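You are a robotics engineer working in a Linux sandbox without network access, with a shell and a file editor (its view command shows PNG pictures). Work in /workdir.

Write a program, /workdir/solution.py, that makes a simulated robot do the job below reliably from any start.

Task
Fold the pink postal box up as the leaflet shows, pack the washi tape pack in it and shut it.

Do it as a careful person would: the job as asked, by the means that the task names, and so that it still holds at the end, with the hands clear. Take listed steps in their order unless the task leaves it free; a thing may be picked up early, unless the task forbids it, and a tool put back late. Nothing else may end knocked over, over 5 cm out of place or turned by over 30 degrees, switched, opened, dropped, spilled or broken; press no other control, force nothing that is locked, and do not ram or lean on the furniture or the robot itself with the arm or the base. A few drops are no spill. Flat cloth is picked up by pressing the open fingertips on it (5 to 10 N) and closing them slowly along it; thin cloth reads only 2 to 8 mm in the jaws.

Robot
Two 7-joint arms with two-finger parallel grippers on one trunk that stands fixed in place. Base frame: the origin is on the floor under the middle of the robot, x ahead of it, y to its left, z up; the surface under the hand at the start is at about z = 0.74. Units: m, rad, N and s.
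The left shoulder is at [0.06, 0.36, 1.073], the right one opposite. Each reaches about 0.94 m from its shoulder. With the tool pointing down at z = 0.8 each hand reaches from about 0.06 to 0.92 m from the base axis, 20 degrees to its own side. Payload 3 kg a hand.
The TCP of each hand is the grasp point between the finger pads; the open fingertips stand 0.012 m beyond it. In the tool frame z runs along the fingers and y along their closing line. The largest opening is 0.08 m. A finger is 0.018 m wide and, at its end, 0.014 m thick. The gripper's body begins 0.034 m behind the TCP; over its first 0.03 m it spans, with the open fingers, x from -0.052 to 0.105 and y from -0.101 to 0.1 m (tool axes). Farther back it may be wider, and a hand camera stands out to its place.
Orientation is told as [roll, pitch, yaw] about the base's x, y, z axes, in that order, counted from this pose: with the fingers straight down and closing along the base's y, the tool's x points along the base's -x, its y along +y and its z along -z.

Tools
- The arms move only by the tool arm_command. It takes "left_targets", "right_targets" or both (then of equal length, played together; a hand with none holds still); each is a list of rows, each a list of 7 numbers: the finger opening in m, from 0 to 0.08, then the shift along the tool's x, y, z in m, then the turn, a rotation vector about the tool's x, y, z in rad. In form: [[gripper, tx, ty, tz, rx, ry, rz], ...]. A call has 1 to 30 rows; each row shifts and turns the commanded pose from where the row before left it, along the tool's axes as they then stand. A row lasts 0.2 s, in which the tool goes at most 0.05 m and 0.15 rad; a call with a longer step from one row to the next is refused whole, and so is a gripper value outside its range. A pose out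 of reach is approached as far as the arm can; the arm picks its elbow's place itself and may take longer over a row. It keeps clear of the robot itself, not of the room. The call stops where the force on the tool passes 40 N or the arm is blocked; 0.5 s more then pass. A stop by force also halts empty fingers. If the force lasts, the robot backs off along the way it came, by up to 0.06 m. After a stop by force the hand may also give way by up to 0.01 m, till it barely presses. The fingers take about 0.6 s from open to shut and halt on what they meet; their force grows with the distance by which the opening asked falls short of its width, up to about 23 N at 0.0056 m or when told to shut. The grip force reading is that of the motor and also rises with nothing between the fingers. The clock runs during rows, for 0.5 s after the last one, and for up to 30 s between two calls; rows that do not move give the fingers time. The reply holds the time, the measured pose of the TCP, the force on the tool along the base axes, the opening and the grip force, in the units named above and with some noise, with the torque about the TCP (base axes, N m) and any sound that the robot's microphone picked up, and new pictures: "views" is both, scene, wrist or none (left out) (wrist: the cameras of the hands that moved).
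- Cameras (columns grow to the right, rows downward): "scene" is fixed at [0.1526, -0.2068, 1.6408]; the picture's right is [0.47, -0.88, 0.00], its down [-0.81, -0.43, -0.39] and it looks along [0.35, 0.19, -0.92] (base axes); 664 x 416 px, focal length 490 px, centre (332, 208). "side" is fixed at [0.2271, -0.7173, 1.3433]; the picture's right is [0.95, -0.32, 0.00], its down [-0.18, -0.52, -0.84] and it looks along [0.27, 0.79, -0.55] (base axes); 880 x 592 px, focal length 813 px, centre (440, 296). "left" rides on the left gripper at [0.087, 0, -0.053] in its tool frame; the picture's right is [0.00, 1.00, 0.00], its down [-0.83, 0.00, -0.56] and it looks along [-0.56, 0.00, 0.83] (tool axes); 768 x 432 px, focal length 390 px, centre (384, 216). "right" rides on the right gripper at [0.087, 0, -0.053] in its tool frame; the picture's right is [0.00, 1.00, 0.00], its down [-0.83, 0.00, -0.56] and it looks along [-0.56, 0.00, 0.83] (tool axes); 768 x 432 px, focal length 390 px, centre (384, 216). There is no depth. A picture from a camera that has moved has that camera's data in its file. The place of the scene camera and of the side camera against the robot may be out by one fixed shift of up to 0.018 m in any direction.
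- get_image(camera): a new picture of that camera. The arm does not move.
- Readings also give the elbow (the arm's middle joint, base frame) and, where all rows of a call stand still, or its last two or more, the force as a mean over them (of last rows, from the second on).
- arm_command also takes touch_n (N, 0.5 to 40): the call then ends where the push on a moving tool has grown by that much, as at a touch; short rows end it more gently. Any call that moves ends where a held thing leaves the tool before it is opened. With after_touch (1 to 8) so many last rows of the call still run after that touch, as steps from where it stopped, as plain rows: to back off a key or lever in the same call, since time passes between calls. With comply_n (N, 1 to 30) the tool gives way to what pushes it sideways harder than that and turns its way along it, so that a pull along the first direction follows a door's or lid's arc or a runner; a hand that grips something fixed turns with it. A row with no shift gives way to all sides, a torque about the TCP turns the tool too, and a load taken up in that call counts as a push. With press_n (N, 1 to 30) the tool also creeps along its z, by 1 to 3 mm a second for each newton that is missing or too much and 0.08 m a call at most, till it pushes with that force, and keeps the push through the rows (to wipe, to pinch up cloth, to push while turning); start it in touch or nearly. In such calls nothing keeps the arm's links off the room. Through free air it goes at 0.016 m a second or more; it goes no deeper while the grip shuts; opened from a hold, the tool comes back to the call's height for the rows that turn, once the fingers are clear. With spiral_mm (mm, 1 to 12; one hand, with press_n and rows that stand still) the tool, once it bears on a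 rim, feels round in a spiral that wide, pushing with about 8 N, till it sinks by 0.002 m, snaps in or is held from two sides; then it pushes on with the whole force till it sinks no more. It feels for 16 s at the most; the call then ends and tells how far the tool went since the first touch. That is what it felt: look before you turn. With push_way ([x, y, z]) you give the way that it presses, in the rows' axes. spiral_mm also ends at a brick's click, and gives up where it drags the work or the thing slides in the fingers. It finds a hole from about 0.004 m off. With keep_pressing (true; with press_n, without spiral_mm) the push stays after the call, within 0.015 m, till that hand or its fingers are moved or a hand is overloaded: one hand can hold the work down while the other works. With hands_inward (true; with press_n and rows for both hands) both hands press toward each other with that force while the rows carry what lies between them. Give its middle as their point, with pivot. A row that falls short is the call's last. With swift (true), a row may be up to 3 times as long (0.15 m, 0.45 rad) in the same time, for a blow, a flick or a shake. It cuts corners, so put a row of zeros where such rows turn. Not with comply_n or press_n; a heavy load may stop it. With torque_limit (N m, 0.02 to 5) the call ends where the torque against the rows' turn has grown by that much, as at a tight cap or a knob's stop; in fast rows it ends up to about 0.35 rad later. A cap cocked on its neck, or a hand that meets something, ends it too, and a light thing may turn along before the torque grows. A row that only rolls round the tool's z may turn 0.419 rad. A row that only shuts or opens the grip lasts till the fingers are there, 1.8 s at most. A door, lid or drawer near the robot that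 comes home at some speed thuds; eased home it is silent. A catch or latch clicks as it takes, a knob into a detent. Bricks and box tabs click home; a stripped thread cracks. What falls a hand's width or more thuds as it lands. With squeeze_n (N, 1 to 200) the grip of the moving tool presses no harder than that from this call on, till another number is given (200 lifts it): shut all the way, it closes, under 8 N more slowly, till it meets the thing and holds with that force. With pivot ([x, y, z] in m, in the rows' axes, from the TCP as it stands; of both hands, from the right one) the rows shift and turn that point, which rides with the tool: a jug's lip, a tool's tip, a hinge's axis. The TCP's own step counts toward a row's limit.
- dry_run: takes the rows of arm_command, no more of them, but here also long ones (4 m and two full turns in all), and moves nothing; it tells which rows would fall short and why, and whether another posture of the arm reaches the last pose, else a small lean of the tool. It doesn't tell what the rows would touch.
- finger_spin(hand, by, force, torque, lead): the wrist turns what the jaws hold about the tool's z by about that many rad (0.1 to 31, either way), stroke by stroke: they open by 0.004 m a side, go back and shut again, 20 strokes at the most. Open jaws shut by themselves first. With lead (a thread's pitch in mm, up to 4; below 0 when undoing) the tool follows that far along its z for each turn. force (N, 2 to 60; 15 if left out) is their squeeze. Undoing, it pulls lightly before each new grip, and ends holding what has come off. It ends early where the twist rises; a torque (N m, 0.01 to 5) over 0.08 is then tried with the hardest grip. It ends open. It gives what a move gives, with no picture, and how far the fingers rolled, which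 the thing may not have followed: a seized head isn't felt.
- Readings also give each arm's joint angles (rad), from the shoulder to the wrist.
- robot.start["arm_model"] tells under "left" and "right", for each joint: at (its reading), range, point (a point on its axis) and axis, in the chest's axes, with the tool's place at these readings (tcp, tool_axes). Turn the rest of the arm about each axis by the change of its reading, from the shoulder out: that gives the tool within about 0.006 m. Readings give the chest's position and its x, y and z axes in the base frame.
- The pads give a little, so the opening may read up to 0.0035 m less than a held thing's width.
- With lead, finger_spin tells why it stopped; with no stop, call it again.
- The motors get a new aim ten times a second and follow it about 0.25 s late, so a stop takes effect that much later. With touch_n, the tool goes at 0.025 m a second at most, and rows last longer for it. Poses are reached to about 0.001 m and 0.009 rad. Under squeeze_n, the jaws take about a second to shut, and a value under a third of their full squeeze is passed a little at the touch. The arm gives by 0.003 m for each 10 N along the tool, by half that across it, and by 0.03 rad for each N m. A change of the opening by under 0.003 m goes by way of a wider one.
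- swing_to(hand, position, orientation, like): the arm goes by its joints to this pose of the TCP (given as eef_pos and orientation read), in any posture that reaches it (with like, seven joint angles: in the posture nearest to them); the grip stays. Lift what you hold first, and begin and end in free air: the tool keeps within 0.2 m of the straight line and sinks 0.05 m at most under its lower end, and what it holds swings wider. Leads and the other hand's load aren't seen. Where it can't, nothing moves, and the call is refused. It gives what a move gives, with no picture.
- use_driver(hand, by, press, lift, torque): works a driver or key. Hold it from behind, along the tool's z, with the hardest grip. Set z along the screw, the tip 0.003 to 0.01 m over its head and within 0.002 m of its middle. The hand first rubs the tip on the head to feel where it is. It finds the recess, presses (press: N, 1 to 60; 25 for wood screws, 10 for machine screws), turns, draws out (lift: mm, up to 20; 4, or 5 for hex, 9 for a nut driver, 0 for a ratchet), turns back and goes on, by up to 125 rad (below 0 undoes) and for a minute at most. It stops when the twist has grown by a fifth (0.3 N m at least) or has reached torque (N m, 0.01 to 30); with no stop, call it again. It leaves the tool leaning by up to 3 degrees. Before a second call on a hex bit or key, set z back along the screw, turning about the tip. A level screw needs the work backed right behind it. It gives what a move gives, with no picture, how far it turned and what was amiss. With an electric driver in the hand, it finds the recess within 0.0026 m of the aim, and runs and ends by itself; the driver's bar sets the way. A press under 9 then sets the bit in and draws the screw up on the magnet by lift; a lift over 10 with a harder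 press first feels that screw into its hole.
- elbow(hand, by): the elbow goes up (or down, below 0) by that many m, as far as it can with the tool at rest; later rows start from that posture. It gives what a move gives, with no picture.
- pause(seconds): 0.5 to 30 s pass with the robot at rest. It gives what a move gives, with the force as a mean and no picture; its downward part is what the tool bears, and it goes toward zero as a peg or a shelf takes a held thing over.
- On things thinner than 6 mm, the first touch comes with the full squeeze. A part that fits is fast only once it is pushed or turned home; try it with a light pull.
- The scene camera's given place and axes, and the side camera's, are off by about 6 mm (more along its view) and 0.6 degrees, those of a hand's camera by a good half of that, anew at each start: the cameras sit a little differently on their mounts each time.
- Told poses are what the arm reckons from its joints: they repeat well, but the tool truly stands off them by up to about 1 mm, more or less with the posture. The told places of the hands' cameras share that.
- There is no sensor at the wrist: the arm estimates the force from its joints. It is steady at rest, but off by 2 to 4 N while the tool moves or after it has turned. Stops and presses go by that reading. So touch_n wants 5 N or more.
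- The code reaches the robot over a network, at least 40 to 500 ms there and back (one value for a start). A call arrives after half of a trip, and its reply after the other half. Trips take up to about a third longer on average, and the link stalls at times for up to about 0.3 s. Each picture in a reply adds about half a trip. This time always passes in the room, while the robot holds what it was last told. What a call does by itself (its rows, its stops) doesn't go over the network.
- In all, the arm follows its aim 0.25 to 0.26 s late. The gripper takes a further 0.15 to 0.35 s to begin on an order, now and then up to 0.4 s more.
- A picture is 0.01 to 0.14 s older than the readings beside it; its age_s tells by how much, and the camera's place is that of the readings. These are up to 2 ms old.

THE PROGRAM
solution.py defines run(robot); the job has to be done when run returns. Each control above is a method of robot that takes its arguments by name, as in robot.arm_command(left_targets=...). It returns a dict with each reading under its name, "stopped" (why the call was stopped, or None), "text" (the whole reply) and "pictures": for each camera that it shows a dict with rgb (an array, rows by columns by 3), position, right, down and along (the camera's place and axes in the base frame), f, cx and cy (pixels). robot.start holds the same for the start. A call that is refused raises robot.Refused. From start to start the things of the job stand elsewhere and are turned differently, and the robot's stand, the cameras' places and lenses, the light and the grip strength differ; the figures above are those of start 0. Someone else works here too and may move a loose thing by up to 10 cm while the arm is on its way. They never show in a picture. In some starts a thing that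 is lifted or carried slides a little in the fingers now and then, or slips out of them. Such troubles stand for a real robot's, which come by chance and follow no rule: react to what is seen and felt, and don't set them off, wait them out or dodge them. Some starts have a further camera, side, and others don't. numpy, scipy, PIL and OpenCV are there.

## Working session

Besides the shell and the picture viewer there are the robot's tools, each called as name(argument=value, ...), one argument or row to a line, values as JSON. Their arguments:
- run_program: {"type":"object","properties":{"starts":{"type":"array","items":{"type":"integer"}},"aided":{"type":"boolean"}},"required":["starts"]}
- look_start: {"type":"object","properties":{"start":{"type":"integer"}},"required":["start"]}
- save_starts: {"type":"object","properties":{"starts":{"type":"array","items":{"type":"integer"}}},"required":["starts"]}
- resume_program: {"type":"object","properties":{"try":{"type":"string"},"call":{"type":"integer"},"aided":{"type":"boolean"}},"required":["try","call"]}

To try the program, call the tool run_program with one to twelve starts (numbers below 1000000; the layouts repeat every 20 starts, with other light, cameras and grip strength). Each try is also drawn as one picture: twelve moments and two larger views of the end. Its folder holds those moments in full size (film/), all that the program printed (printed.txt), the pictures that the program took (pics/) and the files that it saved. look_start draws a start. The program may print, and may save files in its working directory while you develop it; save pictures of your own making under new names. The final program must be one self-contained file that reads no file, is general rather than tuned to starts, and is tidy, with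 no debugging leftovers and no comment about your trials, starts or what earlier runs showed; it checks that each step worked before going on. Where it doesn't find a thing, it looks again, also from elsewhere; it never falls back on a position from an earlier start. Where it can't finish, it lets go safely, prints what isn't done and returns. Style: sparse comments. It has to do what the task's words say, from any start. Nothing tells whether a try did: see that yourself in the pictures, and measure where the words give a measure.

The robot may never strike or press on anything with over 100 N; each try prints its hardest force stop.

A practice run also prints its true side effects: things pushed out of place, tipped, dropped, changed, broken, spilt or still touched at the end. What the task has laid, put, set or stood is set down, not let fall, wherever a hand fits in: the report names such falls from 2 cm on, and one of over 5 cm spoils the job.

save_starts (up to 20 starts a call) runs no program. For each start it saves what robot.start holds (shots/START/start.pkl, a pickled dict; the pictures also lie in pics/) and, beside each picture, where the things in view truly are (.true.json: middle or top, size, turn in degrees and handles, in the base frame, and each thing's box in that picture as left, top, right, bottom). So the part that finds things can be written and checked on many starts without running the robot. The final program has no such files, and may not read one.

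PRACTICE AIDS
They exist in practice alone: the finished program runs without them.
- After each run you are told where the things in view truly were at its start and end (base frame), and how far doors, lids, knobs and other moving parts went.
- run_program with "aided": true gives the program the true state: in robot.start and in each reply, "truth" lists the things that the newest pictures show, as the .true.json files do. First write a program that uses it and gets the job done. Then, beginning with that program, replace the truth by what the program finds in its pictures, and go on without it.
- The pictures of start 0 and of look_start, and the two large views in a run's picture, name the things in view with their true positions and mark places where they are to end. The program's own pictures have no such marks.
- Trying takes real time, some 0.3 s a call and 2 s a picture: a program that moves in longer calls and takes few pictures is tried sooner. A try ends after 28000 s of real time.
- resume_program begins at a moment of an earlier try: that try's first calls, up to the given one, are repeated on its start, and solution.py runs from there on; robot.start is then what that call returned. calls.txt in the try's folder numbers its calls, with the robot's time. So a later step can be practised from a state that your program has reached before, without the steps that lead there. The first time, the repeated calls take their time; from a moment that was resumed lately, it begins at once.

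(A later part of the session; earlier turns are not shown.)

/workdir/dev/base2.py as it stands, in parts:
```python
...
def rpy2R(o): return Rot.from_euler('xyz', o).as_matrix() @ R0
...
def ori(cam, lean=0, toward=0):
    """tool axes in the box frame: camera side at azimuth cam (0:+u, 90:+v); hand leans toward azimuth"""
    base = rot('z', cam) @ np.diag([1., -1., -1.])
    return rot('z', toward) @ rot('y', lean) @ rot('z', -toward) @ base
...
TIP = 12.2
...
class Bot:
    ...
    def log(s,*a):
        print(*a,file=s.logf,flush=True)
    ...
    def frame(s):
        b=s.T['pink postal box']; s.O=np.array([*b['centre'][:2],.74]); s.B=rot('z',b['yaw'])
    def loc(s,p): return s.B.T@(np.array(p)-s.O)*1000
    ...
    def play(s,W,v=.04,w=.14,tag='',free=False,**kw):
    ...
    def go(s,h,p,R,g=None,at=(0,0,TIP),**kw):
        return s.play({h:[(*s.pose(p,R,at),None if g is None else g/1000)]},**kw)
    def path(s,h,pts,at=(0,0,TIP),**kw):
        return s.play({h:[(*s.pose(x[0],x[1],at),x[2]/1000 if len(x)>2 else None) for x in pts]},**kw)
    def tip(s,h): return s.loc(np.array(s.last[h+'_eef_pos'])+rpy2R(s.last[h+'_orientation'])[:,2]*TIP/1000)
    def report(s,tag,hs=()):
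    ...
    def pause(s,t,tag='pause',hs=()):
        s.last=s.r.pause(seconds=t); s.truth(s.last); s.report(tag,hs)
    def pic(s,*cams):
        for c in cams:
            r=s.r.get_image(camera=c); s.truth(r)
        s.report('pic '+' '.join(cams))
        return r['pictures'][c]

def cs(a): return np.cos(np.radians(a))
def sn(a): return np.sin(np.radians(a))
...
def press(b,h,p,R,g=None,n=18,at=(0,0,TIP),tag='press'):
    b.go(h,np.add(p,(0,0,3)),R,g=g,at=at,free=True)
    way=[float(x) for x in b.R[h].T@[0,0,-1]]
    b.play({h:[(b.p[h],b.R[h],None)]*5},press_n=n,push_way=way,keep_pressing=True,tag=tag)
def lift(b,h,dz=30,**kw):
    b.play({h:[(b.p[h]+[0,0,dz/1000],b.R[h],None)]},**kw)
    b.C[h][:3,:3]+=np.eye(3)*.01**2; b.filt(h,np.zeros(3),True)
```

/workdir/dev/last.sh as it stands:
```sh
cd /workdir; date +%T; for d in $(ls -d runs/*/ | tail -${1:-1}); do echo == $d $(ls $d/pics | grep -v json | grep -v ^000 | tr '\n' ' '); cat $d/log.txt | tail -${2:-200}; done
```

run_program(
  starts=[10],
  aided=true,
)

```text
start 10: the program ran to its end; ended at 144 s after 43 calls; force stops 1, the hardest at 40 N; side effects: post box is still touched; picture: runs/015_start10/film.png
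truly, at the start (base frame, m): pink postal box middle [0.424, -0.123, 0.741], turned -102.0 degrees; washi tape pack middle [0.556, 0.122, 0.75], turned -12.0 degrees; pink postal box inside top [0.428, -0.124, 0.742], turned -102.0 degrees; pink postal box right lid wing middle [0.555, -0.254, 0.741], turned to 0.0 degrees (shut 90.0, open 0.0); pink postal box right back ear middle [0.474, -0.248, 0.741], turned to 0.0 degrees (shut 90.0, open 0.0); pink postal box right inner wall middle [0.388, -0.286, 0.741], turned to 0.0 degrees (shut 90.0, open 0.0); pink postal box right wall top middle [0.394, -0.261, 0.741], turned to 0.0 degrees (shut 90.0, open 0.0); pink postal box right outer wall middle [0.399, -0.235, 0.741], turned to 0.0 degrees (shut 90.0, open 0.0); pink postal box lid middle [0.574, -0.156, 0.741], turned to -0.0 degrees (shut 90.0, open 0.0); letter peg middle [0.525, -0.5, 0.767], turned -90.0 degrees; pink postal box back wall middle [0.5, -0.139, 0.741], turned to -0.0 degrees (shut 90.0, open 0.0); letter peg middle [0.47, -0.5, 0.767], turned -90.0 degrees; letter peg middle [0.58, -0.5, 0.767], turned -90.0 degrees; pink postal box tuck flap middle [0.646, -0.171, 0.741], turned to -0.0 degrees (shut 90.0, open 0.0); letter rack middle [0.525, -0.5, 0.75], turned -90.0 degrees; pink postal box left inner wall middle [0.459, 0.04, 0.741], turned to 0.0 degrees (shut 90.0, open 0.0)
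truly, at the end (base frame, m): pink postal box middle [0.44, -0.124, 0.741], turned -103.0 degrees; washi tape pack middle [0.556, 0.122, 0.75], turned -12.0 degrees; pink postal box inside top [0.444, -0.125, 0.742], turned -103.0 degrees; pink postal box front wall middle [0.365, -0.107, 0.741], turned to 0.1 degrees (shut 90.0, open 0.0); pink postal box back wall middle [0.516, -0.142, 0.741], turned to 0.0 degrees (shut 90.0, open 0.0); pink postal box left front ear middle [0.392, 0.002, 0.741], turned to 0.0 degrees (shut 90.0, open 0.0); pink postal box right outer wall middle [0.414, -0.236, 0.741], turned to 0.0 degrees (shut 90.0, open 0.0); pink postal box right back ear middle [0.489, -0.25, 0.741], turned to 0.0 degrees (shut 90.0, open 0.0); pink postal box left outer wall middle [0.467, -0.012, 0.741], turned to 0.0 degrees (shut 90.0, open 0.0); pink postal box right wall top middle [0.408, -0.262, 0.741], turned to -0.0 degrees (shut 90.0, open 0.0); pink postal box right front ear middle [0.341, -0.215, 0.741], turned to 0.0 degrees (shut 90.0, open 0.0); pink postal box left back ear middle [0.54, -0.033, 0.741], turned to 0.0 degrees (shut 90.0, open 0.0); pink postal box lid middle [0.59, -0.159, 0.741], turned to -0.0 degrees (shut 90.0, open 0.0); pink postal box left wall top middle [0.473, 0.013, 0.741], turned to -0.0 degrees (shut 90.0, open 0.0); pink postal box right inner wall middle [0.402, -0.287, 0.741], turned to -0.0 degrees (shut 90.0, open 0.0); pink postal box right lid wing middle [0.569, -0.257, 0.741], turned to 0.0 degrees (shut 90.0, open 0.0)
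truly, parts that move: pink postal box right lid wing turns from 90 (shut) to 0 (open) degrees: 0 at the start, 0 to 0 on the way, 0 at the end; pink postal box right back ear turns from 90 (shut) to 0 (open) degrees: 0 at the start, 0 to 0 on the way, 0 at the end; pink postal box right inner wall turns from 90 (shut) to 0 (open) degrees: 0 at the start, 0 to 0 on the way, -0 at the end; pink postal box right wall top turns from 90 (shut) to 0 (open) degrees: 0 at the start, 0 to 0 on the way, -0 at the end; pink postal box right outer wall turns from 90 (shut) to 0 (open) degrees: 0 at the start, 0 to 0 on the way, 0 at the end; pink postal box lid turns from 90 (shut) to 0 (open) degrees: -0 at the start, -0 to -0 on the way, -0 at the end; pink postal box back wall turns from 90 (shut) to 0 (open) degrees: -0 at the start, -0 to -0 on the way, 0 at the end; pink postal box tuck flap turns from 90 (shut) to 0 (open) degrees: -0 at the start, -0 to -0 on the way, -0 at the end
```

```bash
cd /workdir; sh dev/last.sh
```

```text
00:40:10
== runs/015_start10/ 009_left.png 048_side.png 049_left.png 060_side.png 061_left.png
[7] press r[ 9.9 18.1 8. ] e[-0.1 -0.1 -2.4] F[ 1.9 -6.2 15.1] g80.0 |box[0. 0. 1.] -102/0
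[11] pic left |box[0. 0. 1.] -102/0
[14] low l[ -25.7 -112.4 2. ] e[-0.5 0.2 -0.3] F[ 0.8 1.2 -0.2] g0.0 |box[0. 0. 1.] -102/0
[16] rest l[ -25.9 -112.2 0.1] e[-0.9 0.5 1.1] F[-0.4 -0.1 2.5] g0.0 |box[0. 0. 1.] -102/0
[18] stop l[ -24.9 -109.3 0.3] e[0. 0. 0.] F[ 0.3 -0.8 -0.6] g12.9 |box[-0. 1. 1.] -102/0 !!stopped in row 8 (left hand): the force on the tool passed its limit at 40 N (the readings are from after the stop); the commanded pose is now the measured one
[18] v-100 l[ -24.9 -109.3 0.3] e[0. 0. 0.] F[ 0.3 -0.8 -0.6] g12.9 r[ 9.7 18.6 8.1] e[0. 0. 0.] F[ 0. -1.5 2.8] g80.0 |box[-0. 1. 1.] -102/0 !!stopped in row 8 (left hand): the force on the tool passed its limit at 40 N (the readings are from after the stop); the commanded pose is now the measured one
[20] v-98 l[ -24.8 -108.8 0.3] e[ 0.2 -2.1 1.3] F[ 1.2 -4.1 2.9] g0.0 r[ 9.7 18.4 8.1] e[ 0. -0.2 0. ] F[ 0.9 -1.7 2.6] g80.0 |box[1. 1. 1.] -102/0
[22] v-96 l[ -24.7 -105.9 0.4] e[ 0.3 -1.2 1.4] F[ 2.8 -2.6 3.3] g0.0 r[ 9.6 18.4 8.1] e[-0.1 -0.2 0. ] F[-0. -1.3 2.4] g80.0 |box[0. 4. 1.] -102/0
[23] v-94 l[ -25.6 -104.4 0.2] e[-0.6 -1.7 1.2] F[ 2.1 -1.8 3.6] g0.0 r[ 9.7 18.4 8.1] e[ 0. -0.2 0. ] F[ 0.2 -1.2 2. ] g80.0 |box[-0. 6. 1.] -103/0
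[25] v-92 l[ -25.1 -102.3 0.2] e[-0.1 -1.6 1.2] F[ 1.6 -3.4 3.4] g0.0 r[ 9.7 18.4 8.1] e[ 0. -0.2 0. ] F[-0.4 0.3 2.6] g80.0 |box[1. 7. 1.] -102/0
[27] v-90 l[ -24.8 -100.2 0.2] e[ 0.2 -1.5 1.2] F[ 2.2 -5. 4.4] g0.0 r[ 9.7 18.4 8.1] e[ 0. -0.2 0. ] F[-0.3 -0.9 4.8] g80.0 |box[0. 9. 1.] -103/0
[31] low l[ -24.7 -112.9 2. ] e[ 0.2 -0.1 -0.3] F[ 1.7 -2.6 -0.2] g0.0 |box[0. 0. 1.] -103/0
[35] in l[ -24.8 -108.2 0.2] e[ 0.2 -2. 1.2] F[-1.2 -5.6 6.3] g0.0 |box[-0. 2. 1.] -103/0
[37] top15 l[ -24.4 -104.4 10.8] e[ 0.7 0.3 -0.6] F[ 2. -0.7 -0.5] g0.0 |box[0. 4. 1.] -103/0
[39] top30 l[ -24.2 -100.6 21.8] e[ 0.8 -0.3 -0.2] F[ 1.6 -2.3 -0.3] g0.0 |box[0. 4. 1.] -103/0
[41] top45 l[-24.5 -93. 30.7] e[ 0.5 0.3 -0.4] F[ 1.9 -1.3 -0.1] g0.0 |box[0. 4. 1.] -103/0
[42] back l[ -24.3 -118.8 32.1] e[ 0.7 -0.1 0.1] F[ 1.3 -0.5 1. ] g0.0 |box[0. 4. 1.] -103/0
[48] a90 l[-23.8 -61.5 32.5] e[ 1.2 -0.5 -0.1] F[ 1.5 -1.7 -1. ] g0.0 |box[0. 4. 1.] -103/0
[59] pause l[-24.1 -61.5 32.4] e[ 0.9 -0.4 -0.2] F[ 0.5 0.2 -1.2] g0.0 |box[0. 4. 1.] -103/0
[62] back l[-24.7 -93.6 14.8] e[ 0.3 -0.3 0.1] F[ 0.8 -0.5 -0.8] g0.0 |box[-1. 4. 1.] -103/0
[66] top110 l[-24.4 -48.9 31.1] e[ 0.6 -0.3 0.2] F[ 1.8 0.6 -0.9] g0.0 |box[-1. 4. 1.] -103/0
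[68] pause l[-24.8 -49. 30.7] e[ 0.2 -0.4 -0.2] F[ 0.9 -0.6 -0.5] g0.0 r[9.5 9.3 8.1] e[ 0. -0.2 0. ] F[-0.2 -2. 3.4] g80.0 |box[-1. 4. 1.] -103/0
[72] back l[-24.1 -93.9 15.2] e[ 0.9 -0.6 0.4] F[ 1.2 -0.4 -0.1] g0.0 |box[-1. 5. 1.] -103/0
[77] top130 l[-24.4 -38.1 24.8] e[ 0.6 -0.3 -0.3] F[1.4 0.5 0.9] g0.0 |box[-1. 5. 1.] -103/0
[79] pause l[-24.5 -38.2 24.8] e[ 0.5 -0.3 -0.3] F[1.4 0.7 0.6] g0.0 r[9.4 9.3 8.1] e[-0.1 -0.2 0. ] F[ 1.1 -2.5 3. ] g80.0 |box[-1. 5. 1.] -103/0
[84] back l[-24.5 -93.9 14.7] e[ 0.5 -0.6 -0.1] F[-0.2 0.5 1.5] g0.0 |box[-1. 6. 1.] -103/0
[90] top150 l[-23.9 -30.5 15.9] e[ 1.1 -0.7 -0.3] F[2.3 0.4 1. ] g0.0 |box[-2. 6. 1.] -103/0
[90] pic side left |box[-2. 6. 1.] -103/0
[92] pause l[-23.9 -30.5 16. ] e[ 1.1 -0.7 -0.2] F[ 1.2 -0.4 1. ] g0.0 r[9.5 9.2 8.1] e[ 0.1 -0.3 0. ] F[ 0.8 -2.5 3.1] g80.0 |box[-2. 6. 1.] -103/0
[98] back l[-24.4 -93.9 14. ] e[ 0.6 -0.6 -0.8] F[-0.1 -0.1 -0.4] g0.0 |box[-2. 6. 1.] -103/0
[104] top165 l[-21.7 -27.9 13.8] e[ 3. -2. 5.9] F[ 1.3 -9.7 13.5] g0.0 |box[-2. 7. 1.] -103/0
[106] pause l[-21.8 -27.9 13.8] e[ 3. -2. 5.9] F[ 1.1 -9. 12.4] g0.0 r[10.1 11. 7.9] e[ 0.7 1.6 -0.3] F[ 2. 3.7 -0.3] g80.0 |box[-2. 7. 1.] -103/0
[112] back l[-24.5 -94.4 13.7] e[ 0.5 -1.1 -1.1] F[2.4 0.2 0.1] g0.0 |box[-3. 7. 1.] -103/0
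[143] pause |box[-3. 7. 1.] -103/0
[143] pic side left |box[-3. 7. 1.] -103/0
```

```bash
cd /workdir; for r in 009 010; do echo == $r; sed -n '/^def run/,$p' runs/${r}_*/solution.py | head -24; head -22 runs/${r}_*/log.txt | cut -c1-220; done; grep -h "stopped in" runs/00[2-9]*/log.txt runs/00[2-9]*/printed.txt runs/010*/log.txt 2>/dev/null | cut -c1-200 | head -20
```

```text
== 009
def run(robot):
    b=Bot(robot); b.O=np.array([.45,-.1,.74]); b.B=rot('z',-90)
    def both(pl,Rl,pr,Rq,**k): return b.play({L:[b.pose(pl,Rl)],Rr:[b.pose(pr,Rq)]},**k)
    for name,Rl,Rq in (('AA',ori(-90),ori(-90)),('AB',ori(-90),ori(0)),('BB',ori(180),ori(0)),('B20B0',ori(180,20,180),ori(0)),('B20B20',ori(180,20,180),ori(0,20,0)),('B20B35',ori(180,20,180),ori(0,35,0)),('B45B45',ori(180,45,180),ori(0,45,0)),('B20A',ori(180,20,180),ori(-90))):
        both((-170,0,150),Rl,(170,0,150),Rq)
        both((0,0,150),Rl,(260,0,150),Rq)
        d=b.R[Rr].T@np.array([0,.009,0])
        r=robot.dry_run(right_targets=[[.08,*map(float,d),0,0,0]]*28)
        b.log(name,r['text'][:300], list(r.keys()))
        b.log(b.last['left_joint angles'],b.last['right_joint angles'])
    both((-300,0,250),ori(-90),(170,0,150),ori(-90))
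    b.frame()
    b.go(Rr,(0,40,100),ori(-90)); b.pic('right')
    b.go(Rr,(0,40,4),ori(-90))
    b.go(Rr,(0,40,0),ori(-90),v=.0005)
    for k in range(1,5):
        b.go(Rr,(10*k,40,0),ori(-90+25*k),v=.01,w=.08)
    b.go(Rr,(40,40,20),ori(10))
    b.pic('scene')
[2] l[-169.9 -0.6 149.4] e[ 0.1 -0.6 -0.6] F[ 1. -0.5 -0.8] g80.0 r[169.9 -0.6 150.1] e[-0.1 -0.6 0.1] F[-1. 0.4 0.1] g80.0 |box[ 23. -26. 1.] -102/0
[4] l[ -0.6 -0. 150.4] e[-0.6 0. 0.4] F[ 0.4 -0.5 2. ] g80.0 r[259.8 -0.8 150.2] e[-0.2 -0.8 0.2] F[-0.6 -0.5 0. ] g80.0 |box[ 23. -26. 1.] -102/0
AA right hand would fall short: row 19, 20, 21, 22, 23, 24, 25, 26, 27, 28 (row 19: the arm would meet the other arm; short by 0.009 m and 0.0 rad; no clear posture reaches the last pose from here) ['stopped', 'text', 'r
[0.618, 0.394, 0.26, 2.012, -0.148, 0.756, 0.969] [-0.01, -0.148, 0.012, 2.756, 0.005, 0.534, -0.002]
[7] l[-169.9 -0.6 149.6] e[ 0.1 -0.6 -0.4] F[ 0.8 -0.4 -0.7] g80.0 r[169.7 -0.4 149.6] e[-0.3 -0.4 -0.4] F[ 2.1 -0. 0.1] g80.0 |box[ 23. -26. 1.] -102/0
[9] l[ -0.5 -0.3 149.9] e[-0.5 -0.3 -0.1] F[-0.9 -1.6 0.7] g80.0 r[260.7 -1. 150.8] e[ 0.7 -1. 0.8] F[-1.7 0.3 1.8] g80.0 |box[ 23. -26. 1.] -102/0
AB right hand would fall short: row 19, 20, 21, 22, 23, 24, 25, 26, 27, 28 (row 19: the arm would meet the other arm; short by 0.007 m and 0.0 rad; no clear posture reaches the last pose from here) ['stopped', 'text', 'r
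[0.613, 0.396, 0.265, 2.011, -0.152, 0.756, 0.97] [0.131, -0.152, -0.14, 2.758, -0.038, 0.532, -1.543]
[12] l[-170.4 0.1 149.9] e[-0.4 0.1 -0.1] F[ 1.5 1.8 -3.5] g80.0 r[170.4 -0.1 149.8] e[ 0.4 -0.1 -0.2] F[ 1.2 -1. 1. ] g80.0 |box[ 23. -26. 1.] -102/0
[14] l[ -0.3 -0.7 150. ] e[-0.3 -0.7 0. ] F[-1.7 2.5 -1.6] g80.0 r[260. -0.5 150.4] e[-0. -0.5 0.4] F[-1.9 1.3 1.6] g80.0 |box[ 23. -26. 1.] -102/0
BB right hand would fall short: row 19, 20, 21, 22, 23, 24, 25, 26, 27, 28 (row 19: the arm would meet the other arm; short by 0.009 m and 0.0 rad; no clear posture reaches the last pose from here) ['stopped', 'text', 'r
[0.436, 0.421, 0.45, 2.011, -0.264, 0.766, -0.524] [0.131, -0.152, -0.14, 2.758, -0.038, 0.532, -1.543]
[16] l[-170.9 -0.2 149.6] e[-0.9 -0.3 -0.4] F[ 2.6 1.6 -0.1] g80.0 r[170.2 -0.4 149.5] e[ 0.2 -0.4 -0.5] F[ 0.8 -0.7 -0.7] g80.0 |box[ 23. -26. 1.] -102/0
[18] l[ -0.2 -1. 149.1] e[-0.1 -1. -0.9] F[-1.2 1.2 -0.7] g80.0 r[260.1 -0.2 150.1] e[ 0.1 -0.2 0.1] F[-1.6 -1.6 1.2] g80.0 |box[ 23. -26. 1.] -102/0
B20B0 right hand would fall short: row 26, 27, 28 (row 26: the arm would meet the other arm; short by 0.007 m and 0.0 rad; no clear posture reaches the last pose from here; it does with the tool turned by [0.192, -0.192,
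[0.286, 0.372, 0.557, 2.222, 0.138, 0.354, -0.909] [0.133, -0.148, -0.141, 2.756, -0.038, 0.532, -1.543]
[20] l[-170. 0.2 150.3] e[-0. 0.2 0.2] F[ 2.1 1.5 -0.9] g80.0 r[169.7 -0.5 150.1] e[-0.3 -0.5 0.1] F[1.6 0.9 0.4] g80.0 |box[ 23. -26. 1.] -102/0
[22] l[ -1. 0.2 149.2] e[-0.9 0.2 -0.8] F[ 2.2 0.4 -1.5] g80.0 r[260.2 -0.4 149.8] e[ 0.2 -0.4 -0.2] F[-0.6 1.2 1.4] g80.0 |box[ 23. -26. 1.] -102/0
B20B20 every row is in reach ['stopped', 'text', 'every row is in reach', 'truth', 'pictures']
[0.264, 0.377, 0.574, 2.22, 0.117, 0.354, -0.895] [0.215, -0.12, -0.318, 2.709, 0.527, 0.654, -2.107]
[24] l[-169.7 -0.4 149.8] e[ 0.3 -0.4 -0.2] F[ 0.6 2. -0.4] g80.0 r[170. -0.2 150.1] e[ 0. -0.2 0.1] F[-0.1 2.5 1.2] g80.0 |box[ 23. -26. 1.] -102/0
[27] l[ -0.6 0.2 149.7] e[-0.6 0.2 -0.3] F[ 1.6 2.1 -2.6] g80.0 r[259.6 0.1 150. ] e[-0.4 0.1 0. ] F[0.3 1.4 1.5] g80.0 |box[ 23. -26. 1.] -102/0
== 010
def run(robot):
    b=Bot(robot); b.frame()
    b.go(Rr,(0,40,100),ori(-90)); b.pic('right')
    for lean,z in ((15,2),(15,-2),(-30,3)):
        b.frame()
        b.go(Rr,(0,40,8),ori(-90,lean,-90))
        b.go(Rr,(0,40,z),ori(-90,lean,-90),v=.0005)
        b.go(Rr,(20,40,z),ori(-90,lean,-90),v=.005)
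        b.go(Rr,(20,40,z),ori(-70,lean,-70),w=.05)
        b.go(Rr,(20,40,20),ori(-70,lean,-70))
    b.pic('scene')
[2] r[ -0.2 39.5 100.1] e[-0.2 -0.5 0.1] F[0.7 1.1 0.8] g80.0 |box[0. 0. 1.] -102/0
[2] pic right |box[0. 0. 1.] -102/0
[4] r[ 0.1 39.9 8.8] e[ 0.1 -0. 0.8] F[ 0.3 -0.3 -0.9] g80.0 |box[0. 0. 1.] -102/0
[7] r[-0. 39.8 4.5] e[-0. -0.1 2.5] F[-0.1 0.4 4.1] g80.0 |box[0. 0. 1.] -102/0
[9] r[19.7 39.4 4.3] e[-0.3 -0.6 2.3] F[-2.6 0.7 6.9] g80.0 |box[ 9. -0. 1.] -102/0
[11] r[20.4 39.4 4.5] e[ 0.4 -0.6 2.5] F[-1. 0.1 4.2] g80.0 |box[12. -2. 1.] -99/0
[12] r[20.9 40.2 20.2] e[0.9 0.1 0.2] F[ 0.5 -0.1 -1.8] g80.0 |box[12. -2. 1.] -99/0
[13] r[ 0.6 40.1 8.6] e[0.6 0.1 0.6] F[ 0.3 1.5 -0.5] g80.0 |box[0. 0. 1.] -99/0
[18] r[ 0.3 40. 4.1] e[0.3 0.1 6.1] F[ 3. -3.9 15.4] g80.0 |box[0. 0. 1.] -99/0
[20] r[ 6.5 40.3 4.5] e[0. 0. 0.] F[ 0.7 0.7 -0.1] g80.0 |box[4. 1. 1.] -99/0 !!stopped in row 4 (right hand): the force on the tool passed its limit at 40 N (the readings are from after the stop); the commanded pose is 
[22] r[18.2 39.5 4.1] e[-1.8 -0.6 6.1] F[-2.1 -1.3 18. ] g79.6 |box[10. 3. 1.] -97/0
[23] r[20.5 40.3 19.6] e[ 0.4 0.3 -0.4] F[ 2.1 1.2 -1.2] g80.0 |box[11. 2. 1.] -97/0
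[25] r[ 0.1 39.8 7.8] e[ 0.1 -0.1 -0.2] F[-0.4 -1.3 1.3] g80.0 |box[0. 0. 1.] -97/0
[28] r[ 0.3 39.8 6.9] e[ 0.3 -0.2 3.9] F[ 1.4 -6.2 15.2] g80.0 |box[0. 0. 1.] -97/0
[30] r[17.8 40.6 6.8] e[-2.1 0.5 3.8] F[-5.3 -1.4 12.7] g79.8 |box[11. 1. 1.] -97/0
[32] r[20.4 41.9 6.9] e[0.4 1.9 3.9] F[ 1.8 -1.3 13.3] g80.0 |box[13. 2. 1.] -95/0
[33] r[19.8 40. 19.9] e[-0.2 -0. -0.1] F[ 0.8 -2. 1.2] g80.0 |box[13. 1. 1.] -95/0
[33] pic scene |box[13. 1. 1.] -95/0
[8] z3 r[230.2 -59.9 3.4] e[0. 0. 0.] F[-1.5 1.1 -0.6] g6.0 |box[0. 0. 1.] -97/0 !!stops so far: 1, the hardest at 40 N !!stopped in row 1 (right hand): the force on the tool passed its limit at 40 N 
[27] r[ 50.4 -85.5 5.9] e[0. 0. 0.] F[-1.4 0.8 0.1] g40.0 |box[0. 0. 1.] -97/0 !!stops so far: 2, the hardest at 40 N !!stopped in row 3 (right hand): the force on the tool passed its limit at 40 N (t
[27] pic right side |box[0. 0. 1.] -97/0 !!stops so far: 2, the hardest at 40 N !!stopped in row 3 (right hand): the force on the tool passed its limit at 40 N (the readings are from after the stop); 
[12] lean 0 0 r[235.2 -19.5 0.3] e[0. 0. 0.] F[-0.8 -0.5 -0.5] g0.0 |box[0. 0. 1.] -97/0 !!stopped in row 22 (right hand): the force on the tool changed by as much as was asked; the commanded pose now
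[20] lean 5 0 r[235. -21.1 0.8] e[0. 0. 0.] F[ 0.8 -0.9 0.9] g0.0 |box[0. 0. 1.] -97/0 !!stopped in row 22 (right hand): the force on the tool changed by as much as was asked; the commanded pose now l
[28] lean 10 0 r[234.8 -20.1 1.8] e[0. 0. 0.] F[ 0.6 -0.1 0.4] g0.0 |box[0. 0. 1.] -97/0 !!stopped in row 20 (right hand): the force on the tool changed by as much as was asked; the commanded pose now
[35] lean 20 0 r[235.3 -19.1 3. ] e[0. 0. 0.] F[ 1.8 0.2 -0.3] g0.0 |box[0. 0. 1.] -97/0 !!stopped in row 16 (right hand): the force on the tool changed by as much as was asked; the commanded pose now
[41] lean 30 0 r[235. -20.3 4.6] e[0. 0. 0.] F[1.7 2.4 0.9] g0.0 |box[0. 0. 1.] -97/0 !!stopped in row 13 (right hand): the force on the tool changed by as much as was asked; the commanded pose now li
[47] lean 40 0 r[235.1 -19.6 5.8] e[0. 0. 0.] F[-1.3 0. 2.1] g0.0 |box[0. 0. 1.] -97/0 !!stopped in row 9 (right hand): the force on the tool changed by as much as was asked; the commanded pose now li
[55] lean 5 90 r[234.3 -20.1 1.3] e[0. 0. 0.] F[-1.2 -0.1 -0.4] g0.0 |box[0. 0. 1.] -97/0 !!stopped in row 19 (right hand): the force on the tool changed by as much as was asked; the commanded pose no
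[62] lean 10 90 r[235.1 -19.9 2.4] e[0. 0. 0.] F[ 1. -1.2 0.5] g0.0 |box[0. 0. 1.] -97/0 !!stopped in row 17 (right hand): the force on the tool changed by as much as was asked; the commanded pose now
[68] lean 20 90 r[235. -20.6 4.7] e[0. 0. 0.] F[ 0.1 -0.5 1.4] g0.0 |box[0. 0. 1.] -97/0 !!stopped in row 11 (right hand): the force on the tool changed by as much as was asked; the commanded pose now
[46] top40 r[ 52.4 -103. 19.8] e[0. 0. 0.] F[-2. 1.1 1.2] g0.0 |box[-2. 7. 1.] -93/0 F=5 !!stopped in row 17 (left hand): the force on the tool passed its limit at 40 N (the readings are from after th
[53] r[ 50.1 -114.6 0.7] e[0. 0. 0.] F[-2. 1.3 1.3] g0.0 |box[-1. 6. 1.] -91/0 F=4 !!stopped in row 7 (right hand): the force on the tool passed its limit at 40 N (the readings are from after the
[84] top130 r[ 0.2 -44.5 32.5] e[0. 0. 0.] F[ 0.9 -0.6 2.8] g50.0 |box[ 0. 24. 16.] -102/12 F=69 B=8 lid=4 lw=1 !!stopped in row 21 (left hand): the force on the tool passed its limit at 40 N (the rea
[20] r[ 6.5 40.3 4.5] e[0. 0. 0.] F[ 0.7 0.7 -0.1] g80.0 |box[4. 1. 1.] -99/0 !!stopped in row 4 (right hand): the force on the tool passed its limit at 40 N (the readings are from after the stop); th
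```

```bash
cd /workdir; cat > dev/e16.py <<'E'
import re
def run(robot):
    b=Bot(robot); b.frame(); h=Rr; at=(-8.7,0,TIP)
    rng=np.random.default_rng(0)
    b.go(h,(250,0,100),ori(-90),free=True)
    for g in (0,40):
      for lean in (0,2,6):
        for v,z in ((.0005,-1),(.002,-2)):
          out=[]
          for k in range(5):
            R=ori(-90,lean,90); u=250+rng.uniform(-8,8); w=rng.uniform(0,60)
            b.go(h,(u,w,2),R,g=g,at=at,free=True)
            r=b.path(h,[((u,w,x),R) for x in np.arange(1.5,z-.01,-.5)]+[((u,w+10,z),R)],at=at,v=v)
            m=re.search(r'row (\d+)',r['text']) if r['stopped'] else None
            F=b.B.T@r[h+'_force']
            out.append(f"STOP{m.group(1)} g{r[h+'_grip_width']*1000:.0f}" if m else f"z{b.tip(h)[2]:.1f} F{F[1]:.0f},{F[2]:.0f}")
            b.play({h:[(b.p[h]+[0,0,.004],b.R[h],None)]})
          b.log('##',g,lean,v,z,' | '.join(out))
E
cat dev/base2.py dev/e16.py > solution.py
```

```text
(no output)
```

run_program(
  starts=[10],
  aided=true,
)

```text
start 10: the program ran to its end; ended at 329 s after 181 calls; force stops 59, the hardest at 44 N; side effects: none; picture: runs/016_start10/film.png
truly, at the start (base frame, m): pink postal box middle [0.424, -0.123, 0.741], turned -102.0 degrees; washi tape pack middle [0.556, 0.122, 0.75], turned -12.0 degrees; pink postal box inside top [0.428, -0.124, 0.742], turned -102.0 degrees; pink postal box right lid wing middle [0.555, -0.254, 0.741], turned to 0.0 degrees (shut 90.0, open 0.0); pink postal box right back ear middle [0.474, -0.248, 0.741], turned to 0.0 degrees (shut 90.0, open 0.0); pink postal box right inner wall middle [0.388, -0.286, 0.741], turned to 0.0 degrees (shut 90.0, open 0.0); pink postal box right wall top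 middle [0.394, -0.261, 0.741], turned to 0.0 degrees (shut 90.0, open 0.0); pink postal box right outer wall middle [0.399, -0.235, 0.741], turned to 0.0 degrees (shut 90.0, open 0.0); pink postal box lid middle [0.574, -0.156, 0.741], turned to -0.0 degrees (shut 90.0, open 0.0); letter peg middle [0.525, -0.5, 0.767], turned -90.0 degrees; pink postal box back wall middle [0.5, -0.139, 0.741], turned to -0.0 degrees (shut 90.0, open 0.0); letter peg middle [0.47, -0.5, 0.767], turned -90.0 degrees; letter peg middle [0.58, -0.5, 0.767], turned -90.0 degrees; pink postal box tuck flap middle [0.646, -0.171, 0.741], turned to -0.0 degrees (shut 90.0, open 0.0); letter rack middle [0.525, -0.5, 0.75], turned -90.0 degrees; pink postal box left inner wall middle [0.459, 0.04, 0.741], turned to 0.0 degrees (shut 90.0, open 0.0)
truly, at the end (base frame, m): pink postal box middle [0.424, -0.123, 0.741], turned -102.0 degrees; washi tape pack middle [0.556, 0.122, 0.75], turned -12.0 degrees; pink postal box inside top [0.428, -0.124, 0.742], turned -102.0 degrees; pink postal box right inner wall middle [0.388, -0.286, 0.741], turned to 0.0 degrees (shut 90.0, open 0.0); pink postal box right wall top middle [0.394, -0.261, 0.741], turned to 0.0 degrees (shut 90.0, open 0.0); pink postal box right outer wall middle [0.399, -0.235, 0.741], turned to 0.0 degrees (shut 90.0, open 0.0); letter peg middle [0.47, -0.5, 0.767], turned -90.0 degrees; pink postal box right front ear middle [0.326, -0.216, 0.741], turned to -0.0 degrees (shut 90.0, open 0.0); pink postal box right back ear middle [0.474, -0.248, 0.741], turned to 0.0 degrees (shut 90.0, open 0.0); letter rack middle [0.525, -0.5, 0.75], turned -90.0 degrees; letter peg middle [0.525, -0.5, 0.767], turned -90.0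 degrees; pink postal box right lid wing middle [0.555, -0.254, 0.741], turned to 0.0 degrees (shut 90.0, open 0.0); letter peg middle [0.58, -0.5, 0.767], turned -90.0 degrees; pink postal box front wall middle [0.349, -0.106, 0.741], turned to 0.0 degrees (shut 90.0, open 0.0); pink postal box back wall middle [0.5, -0.139, 0.741], turned to -0.0 degrees (shut 90.0, open 0.0); pink postal box lid middle [0.574, -0.156, 0.741], turned to -0.0 degrees (shut 90.0, open 0.0)
truly, parts that move: pink postal box right lid wing turns from 90 (shut) to 0 (open) degrees: 0 at the start, 0 to 0 on the way, 0 at the end; pink postal box right back ear turns from 90 (shut) to 0 (open) degrees: 0 at the start, 0 to 0 on the way, 0 at the end; pink postal box right inner wall turns from 90 (shut) to 0 (open) degrees: 0 at the start, 0 to 0 on the way, 0 at the end; pink postal box right wall top turns from 90 (shut) to 0 (open) degrees: 0 at the start, 0 to 0 on the way, 0 at the end; pink postal box right outer wall turns from 90 (shut) to 0 (open) degrees: 0 at the start, 0 to 0 on the way, 0 at the end; pink postal box lid turns from 90 (shut) to 0 (open) degrees: -0 at the start, -0 to -0 on the way, -0 at the end; pink postal box back wall turns from 90 (shut) to 0 (open) degrees: -0 at the start, -0 to -0 on the way, -0 at the end; pink postal box tuck flap turns from 90 (shut) to 0 (open) degrees: -0 at the start, -0 to -0 on the way, -0 at the end
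```

```bash
cd /workdir; sh dev/last.sh | grep -v '^\['
```

```text
00:42:14
== runs/016_start10/
## 0 0 0.0005 -1 STOP30 g14 | STOP8 g0 | STOP17 g0 | STOP13 g0 | STOP13 g0
## 0 0 0.002 -2 STOP5 g0 | STOP12 g0 | STOP12 g0 | STOP12 g0 | STOP6 g0
## 0 2 0.0005 -1 STOP20 g0 | STOP19 g0 | STOP15 g0 | STOP16 g0 | STOP23 g0
## 0 2 0.002 -2 STOP13 g0 | STOP11 g0 | STOP12 g0 | STOP12 g0 | STOP11 g0
## 0 6 0.0005 -1 STOP8 g0 | STOP16 g0 | STOP19 g0 | STOP15 g0 | z1.3 F0,0
## 0 6 0.002 -2 STOP11 g0 | STOP12 g0 | STOP12 g0 | STOP11 g0 | STOP11 g0
## 40 0 0.0005 -1 STOP24 g40 | STOP12 g40 | STOP16 g40 | STOP15 g40 | STOP9 g40
## 40 0 0.002 -2 STOP7 g40 | STOP14 g40 | STOP11 g40 | STOP13 g40 | STOP12 g40
## 40 2 0.0005 -1 STOP27 g40 | STOP19 g40 | STOP14 g40 | STOP12 g40 | STOP12 g40
## 40 2 0.002 -2 STOP11 g40 | STOP12 g40 | STOP11 g40 | STOP13 g40 | STOP11 g40
## 40 6 0.0005 -1 STOP22 g40 | STOP13 g40 | STOP9 g40 | STOP18 g40 | STOP19 g40
## 40 6 0.002 -2 STOP4 g40 | STOP12 g40 | STOP12 g40 | STOP12 g40 | STOP11 g40
```

```bash
cd /workdir; cat > dev/e17.py <<'E'
def run(robot):
    b=Bot(robot); b.frame()
    H,F=Rr,L
    RH=ori(-90,38,90); at=(-8.7,0,TIP)
    b.go(F,(-300,-50,200),ori(-90),free=True,g=50)
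    b.go(H,(10,25,100),RH,g=80,at=at,free=True)
    press(b,H,(10,25,2),RH,at=at,n=22)
    b.go(F,(-200,-116,100),ori(-90),at=at,free=True)
    U=-10
    b.go(F,(U,-116,60),ori(-90),at=at,free=True)
    b.pic('left')
    def arc(a,r,z=0): return (U,-53.5-r*cs(a),r*sn(a)+z)
    for lean,comp,z in [(l,c,z) for l in (0,3,-3) for c in (4,7) for z in (1.4,1.0,.6)]:
        b.frame(); RF=ori(-90,lean,90); z+=max(0,-17.2*sn(lean))
        b.path(F,[((U,-106,4),RF),((U,-103,z+.5),RF)],at=at,v=.003,free=True)
        r=b.path(F,[((U,-100.5,z),RF),((U,-100.5+comp,z),RF)],at=at,v=.001)
        o=f"## lean{lean} comp{comp} z{z:.1f}:"
        if not r['stopped']:
            Rm=rpy2R(r[F+'_orientation']); c=[b.loc(r[F+'_eef_pos']+Rm@np.array([-8.7,y,TIP])/1000) for y in (-31,31)]
            o+=f" z {c[0][2]:.1f} {c[1][2]:.1f} v{(c[0][1]+c[1][1])/2:.1f} F{b.B.T@r[F+'_force']} box{b.loc(b.T['pink postal box']['centre'])[1]:.0f}"
            r=b.path(F,[(arc(a,47-comp,z),RF) for a in (4,8,12)],at=at)
            o+=f" -> {b.ang['F']:.0f} F{b.B.T@r[F+'_force']} box{b.loc(b.T['pink postal box']['centre'])[1]:.0f}"
        b.log(o,'STOP' if r['stopped'] else '')
        b.go(F,(U,-108,8),RF,at=at,v=.004,free=True)
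        if r['stopped']:
            lift(b,H,5); b.frame(); press(b,H,(10,25,2),RH,at=at,n=22)
E
cat dev/base2.py dev/e17.py > solution.py
```

```text
(no output)
```

run_program(
  starts=[0],
  aided=true,
)

```text
start 0: the program ran to its end; ended at 138 s after 81 calls; force stops 1, the hardest at 40 N; side effects: post box is still touched; picture: runs/017_start0/film.png
truly, at the start (base frame, m): pink postal box middle [0.399, -0.103, 0.741], turned -75.0 degrees; washi tape pack middle [0.577, 0.136, 0.75], turned 153.0 degrees; pink postal box inside top [0.403, -0.102, 0.742], turned -75.0 degrees; pink postal box left lid wing middle [0.525, 0.034, 0.741], turned to 0.0 degrees (shut 90.0, open 0.0); pink postal box left back ear middle [0.445, 0.024, 0.741], turned to 0.0 degrees (shut 90.0, open 0.0); letter peg middle [0.53, -0.45, 0.767], turned -90.0 degrees; pink postal box left inner wall middle [0.357, 0.059, 0.741], turned to 0.0 degrees (shut 90.0, open 0.0); letter peg middle [0.475, -0.45, 0.767], turned -90.0 degrees; pink postal box left wall top middle [0.364, 0.034, 0.741], turned to 0.0 degrees (shut 90.0, open 0.0); pink postal box left outer wall middle [0.37, 0.009, 0.741], turned to 0.0 degrees (shut 90.0, open 0.0); letter rack middle [0.475, -0.45, 0.75], turned -90.0 degrees; letter peg middle [0.42, -0.45, 0.767], turned -90.0 degrees; pink postal box lid middle [0.548, -0.064, 0.741], turned to -0.0 degrees (shut 90.0, open 0.0); pink postal box tuck flap middle [0.619, -0.046, 0.741], turned to -0.0 degrees (shut 90.0, open 0.0); pink postal box back wall middle [0.474, -0.083, 0.741], turned to -0.0 degrees (shut 90.0, open 0.0); pink postal box right inner wall middle [0.441, -0.264, 0.741], turned to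 0.0 degrees (shut 90.0, open 0.0)
truly, at the end (base frame, m): pink postal box middle [0.409, -0.099, 0.741], turned -76.0 degrees; washi tape pack middle [0.577, 0.136, 0.75], turned 153.0 degrees; pink postal box inside top [0.413, -0.098, 0.742], turned -76.0 degrees; pink postal box front wall middle [0.334, -0.117, 0.741], turned to -0.0 degrees (shut 90.0, open 0.0); pink postal box back wall middle [0.484, -0.08, 0.741], turned to 0.0 degrees (shut 90.0, open 0.0); pink postal box right outer wall middle [0.437, -0.21, 0.741], turned to 0.5 degrees (shut 90.0, open 0.0); pink postal box left front ear middle [0.309, -0.009, 0.741], turned to 0.0 degrees (shut 90.0, open 0.0); pink postal box right back ear middle [0.51, -0.189, 0.741], turned to 0.3 degrees (shut 90.0, open 0.0); pink postal box left outer wall middle [0.382, 0.013, 0.741], turned to 0.1 degrees (shut 90.0, open 0.0); pink postal box right front ear middle [0.362, -0.225, 0.741], turned to 0.0 degrees (shut 90.0, open 0.0); pink postal box lid middle [0.559, -0.062, 0.741], turned to -0.0 degrees (shut 90.0, open 0.0); pink postal box left back ear middle [0.456, 0.028, 0.741], turned to 0.2 degrees (shut 90.0, open 0.0); pink postal box right wall top middle [0.443, -0.236, 0.741], turned to -0.0 degrees (shut 90.0, open 0.0); pink postal box left wall top middle [0.375, 0.038, 0.741], turned to -0.0 degrees (shut 90.0, open 0.0); pink postal box right lid wing middle [0.585, -0.159, 0.741], turned to 0.0 degrees (shut 90.0, open 0.0); pink postal box right inner wall middle [0.449, -0.261, 0.742], turned to -0.0 degrees (shut 90.0, open 0.0)
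truly, parts that move: pink postal box left lid wing turns from 90 (shut) to 0 (open) degrees: 0 at the start, 0 to 0 on the way, 0 at the end; pink postal box left back ear turns from 90 (shut) to 0 (open) degrees: 0 at the start, 0 to 0.3 on the way, 0.2 at the end; pink postal box left inner wall turns from 90 (shut) to 0 (open) degrees: 0 at the start, 0 to 0 on the way, 0 at the end; pink postal box left wall top turns from 90 (shut) to 0 (open) degrees: 0 at the start, 0 to 0 on the way, -0 at the end; pink postal box left outer wall turns from 90 (shut) to 0 (open) degrees: 0 at the start, 0 to 0.3 on the way, 0.1 at the end; pink postal box lid turns from 90 (shut) to 0 (open) degrees: -0 at the start, -0.1 to -0 on the way, -0 at the end; pink postal box tuck flap turns from 90 (shut) to 0 (open) degrees: -0 at the start, -0 to -0 on the way, -0 at the end; pink postal box back wall turns from 90 (shut) to 0 (open) degrees: -0 at the start, -0 to 0.1 on the way, 0 at the end
```

```bash
cd /workdir; sh dev/last.sh | cut -c1-200
```

```text
00:44:13
== runs/017_start0/ 008_left.png
[7] press r[10.7 18.7 7.5] e[ 0.5 0.3 -2.7] F[ 1.4 -6.9 20.3] g80.0 |box[0. 0. 1.] -75/0
[11] pic left |box[-1. 0. 1.] -75/0
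## lean0 comp4 z1.4: z 2.6 2.6 v-96.1 F[ 0.7  1.3 -0.6] box1 -> 0 F[ 0.7  1.9 -0.7] box1 
## lean0 comp4 z1.0: z 1.7 1.7 v-96.3 F[0.2 0.  1.3] box0 -> -0 F[ 0.4  2.3 -2. ] box0 
## lean0 comp4 z0.6: z 0.4 0.4 v-99.6 F[ 0.3 -7.  -1.8] box2 -> 10 F[ 0.9 -4.8 -3.2] box2 
## lean0 comp7 z1.4: z 1.9 1.9 v-93.8 F[-0.8  1.6 -1.4] box0 -> -0 F[-0.8  3.3 -2.3] box0 
[45] stop l[ -9.8 -108.8 1.2] e[0. 0. 0.] F[ 1.1 1.7 -0.1] g49.9 |box[1. 2. 1.] -76/0 !!stopped in row 10 (right hand): the force on the tool passed its limit at 40 N (the readings are from after the 
## lean0 comp7 z1.0: STOP
[49] press r[ 9.4 18.7 7.5] e[-0.5 0.4 -3.1] F[ 1.8 -6.4 21.7] g80.0 |box[0. 0. 1.] -76/0
## lean0 comp7 z0.6: z 0.4 0.3 v-97.6 F[-1.1 -8.8  0.3] box3 -> 9 F[-0.8 -8.3 -1.5] box4 
## lean3 comp4 z1.4: z 1.0 1.2 v-101.4 F[ 1.1 -7.6 -0.3] box0 -> 10 F[-2.4 -9.4 -2.1] box0 
## lean3 comp4 z1.0: z 0.5 0.7 v-101.1 F[ 1.7 -8.7  0.2] box0 -> 10 F[-0.  -8.9 -2.2] box0 
## lean3 comp4 z0.6: z 0.4 0.3 v-100.9 F[ 1.1 -8.9 -1.1] box0 -> 10 F[ 0.2 -7.  -0.1] box0 
## lean3 comp7 z1.4: z 1.3 1.2 v-100.4 F[ -0.3 -13.4   0.8] box1 -> 9 F[ -1.  -11.2  -0.1] box1 
## lean3 comp7 z1.0: z 0.7 0.8 v-100.4 F[ -1.6 -13.1  -1.7] box1 -> 11 F[ -0.7 -11.9  -0.7] box1 
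## lean3 comp7 z0.6: z 2.0 2.0 v-93.3 F[-1.5 -0.1 -2.4] box0 -> -0 F[ 0.   0.9 -0.7] box0 
## lean-3 comp4 z2.3: z 3.4 3.4 v-97.4 F[-1.2  0.5 -0.6] box0 -> 0 F[ 1.5  0.5 -3. ] box0 
## lean-3 comp4 z1.9: z 2.9 2.9 v-96.9 F[ 1.6  1.5 -2.1] box0 -> 0 F[-0.   0.6 -1.7] box-1 
## lean-3 comp4 z1.5: z 2.8 3.0 v-96.3 F[-2.   1.2 -0.9] box0 -> 0 F[-0.8 -0.3 -2. ] box0 
## lean-3 comp7 z2.3: z 2.6 2.8 v-93.5 F[ 1.3  1.5 -2.1] box0 -> 0 F[ 0.7  2.1 -1.9] box0 
## lean-3 comp7 z1.9: z 2.3 2.3 v-93.2 F[-0.1  1.5 -0.8] box0 -> -0 F[-0.   1.9 -1.5] box0 
## lean-3 comp7 z1.5: z 2.2 2.2 v-94.0 F[ 0.4 -1.   0.7] box0 -> -0 F[ 0.6  3.1 -2.3] box0 
```

```bash
cd /workdir; cat >> dev/base2.py <<'E'
def where(b,h,at): return b.loc(np.array(b.last[h+'_eef_pos'])+rpy2R(b.last[h+'_orientation'])@np.array(at)/1000)
def catch(b,h,edge,out,R,at,z=.7,comp=5):
    """slide the fingertip corner against a flat edge; returns commanded z offset"""
    edge=np.array([*edge,0.]); out=np.array([*out,0.]); Z=np.array([0,0,1.]); c=z
    for attempt in range(4):
        b.path(h,[(edge+7*out+4*Z,R),(edge+4*out+(c+.4)*Z,R)],at=at,v=.003)
        c+=.4; zs=[]
        for d in (2.5,1.5,.5):
            zs.append(where(b,h,at)[2]); c+=np.clip(.8*(z-zs[-1]),-.7,.7)
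            b.go(h,edge+d*out+c*Z,R,at=at,v=.001)
        zs.append(where(b,h,at)[2])
        b.go(h,edge-comp*out+c*Z,R,at=at,v=.001)
        w=where(b,h,at); lag=(w-edge)@out+comp
        b.report(f'catch zs{np.array(zs)} c{c:.1f} z{w[2]:.1f} lag{lag:.1f}',[h])
        if lag>1.8 and w[2]<1.5: return c
    return None
E
cat > dev/e18.py <<'E'
def run(robot):
    b=Bot(robot); b.frame()
    H,F=Rr,L
    RH=ori(-90,38,90); RF=ori(-90,3,90); at=(-8.7,0,TIP)
    b.go(F,(-300,-50,200),RF,free=True,g=40)
    b.go(H,(10,35,100),RH,g=80,at=at,free=True)
    press(b,H,(10,35,2),RH,at=at,n=20)
    b.go(F,(-200,-116,100),RF,at=at,free=True)
    U=-45
    b.go(F,(U,-116,60),RF,at=at,free=True)
    b.pic('left')
    def arc(a,r): return (U,-53.5-r*cs(a),r*sn(a)+.7)
    catch(b,F,(U,-100.5),(0,-1),RF,at)
    for top in (15,30,45):
        b.path(F,[(arc(a,42),RF) for a in np.arange(top-10,top+1,5)],at=at,tag=f'top{top}')
    b.go(F,(U,-110,32),RF,at=at,v=.01,tag='back')
    def Ra(a): return ori(-90,np.interp(a,[10,40,100,170],[18,30,30,10]),-90)
    b.go(F,(U,-110,6.5),Ra(0),at=at,v=.01)
    b.path(F,[(arc(a,r),Ra(a)) for a,r in ((8,45),(15,42),(30,41),(45,39),(60,37),(75,37),(90,37))],at=at,v=.005,tag='a90')
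    b.pause(10,hs=[F])
    b.path(F,[(arc(a,37),Ra(a)) for a in np.arange(90,29,-5)],at=at,tag=f'back')
    for top in (110,130,150,165):
        b.path(F,[(arc(a,37),Ra(a)) for a in np.arange(30,top+1,5)],at=at,tag=f'top{top}')
        if top==150: b.pic('side','left')
        b.pause(1,hs=[F,H])
        b.path(F,[(arc(a,37),Ra(a)) for a in np.arange(top,29,-5)],at=at,tag=f'back')
    b.pause(30)
    b.pause(30)
    b.pic('side','left')
    R=ori(-90); af=(8.7,0,TIP)
    b.path(F,[((U,-100,70),R),((U,-45,70),R),((U,-45,36),R)],at=af,tag='inside')
    for top in (65,50,35,20):
        b.path(F,[(arc(a,37),R) for a in np.arange(95,top-1,-5)],at=af,tag=f'rev{top}')
        b.path(F,[(arc(a,37),R) for a in np.arange(top,96,5)],at=af,tag=f'back')
E
cat dev/base2.py dev/e18.py > solution.py
```

```text
(no output)
```

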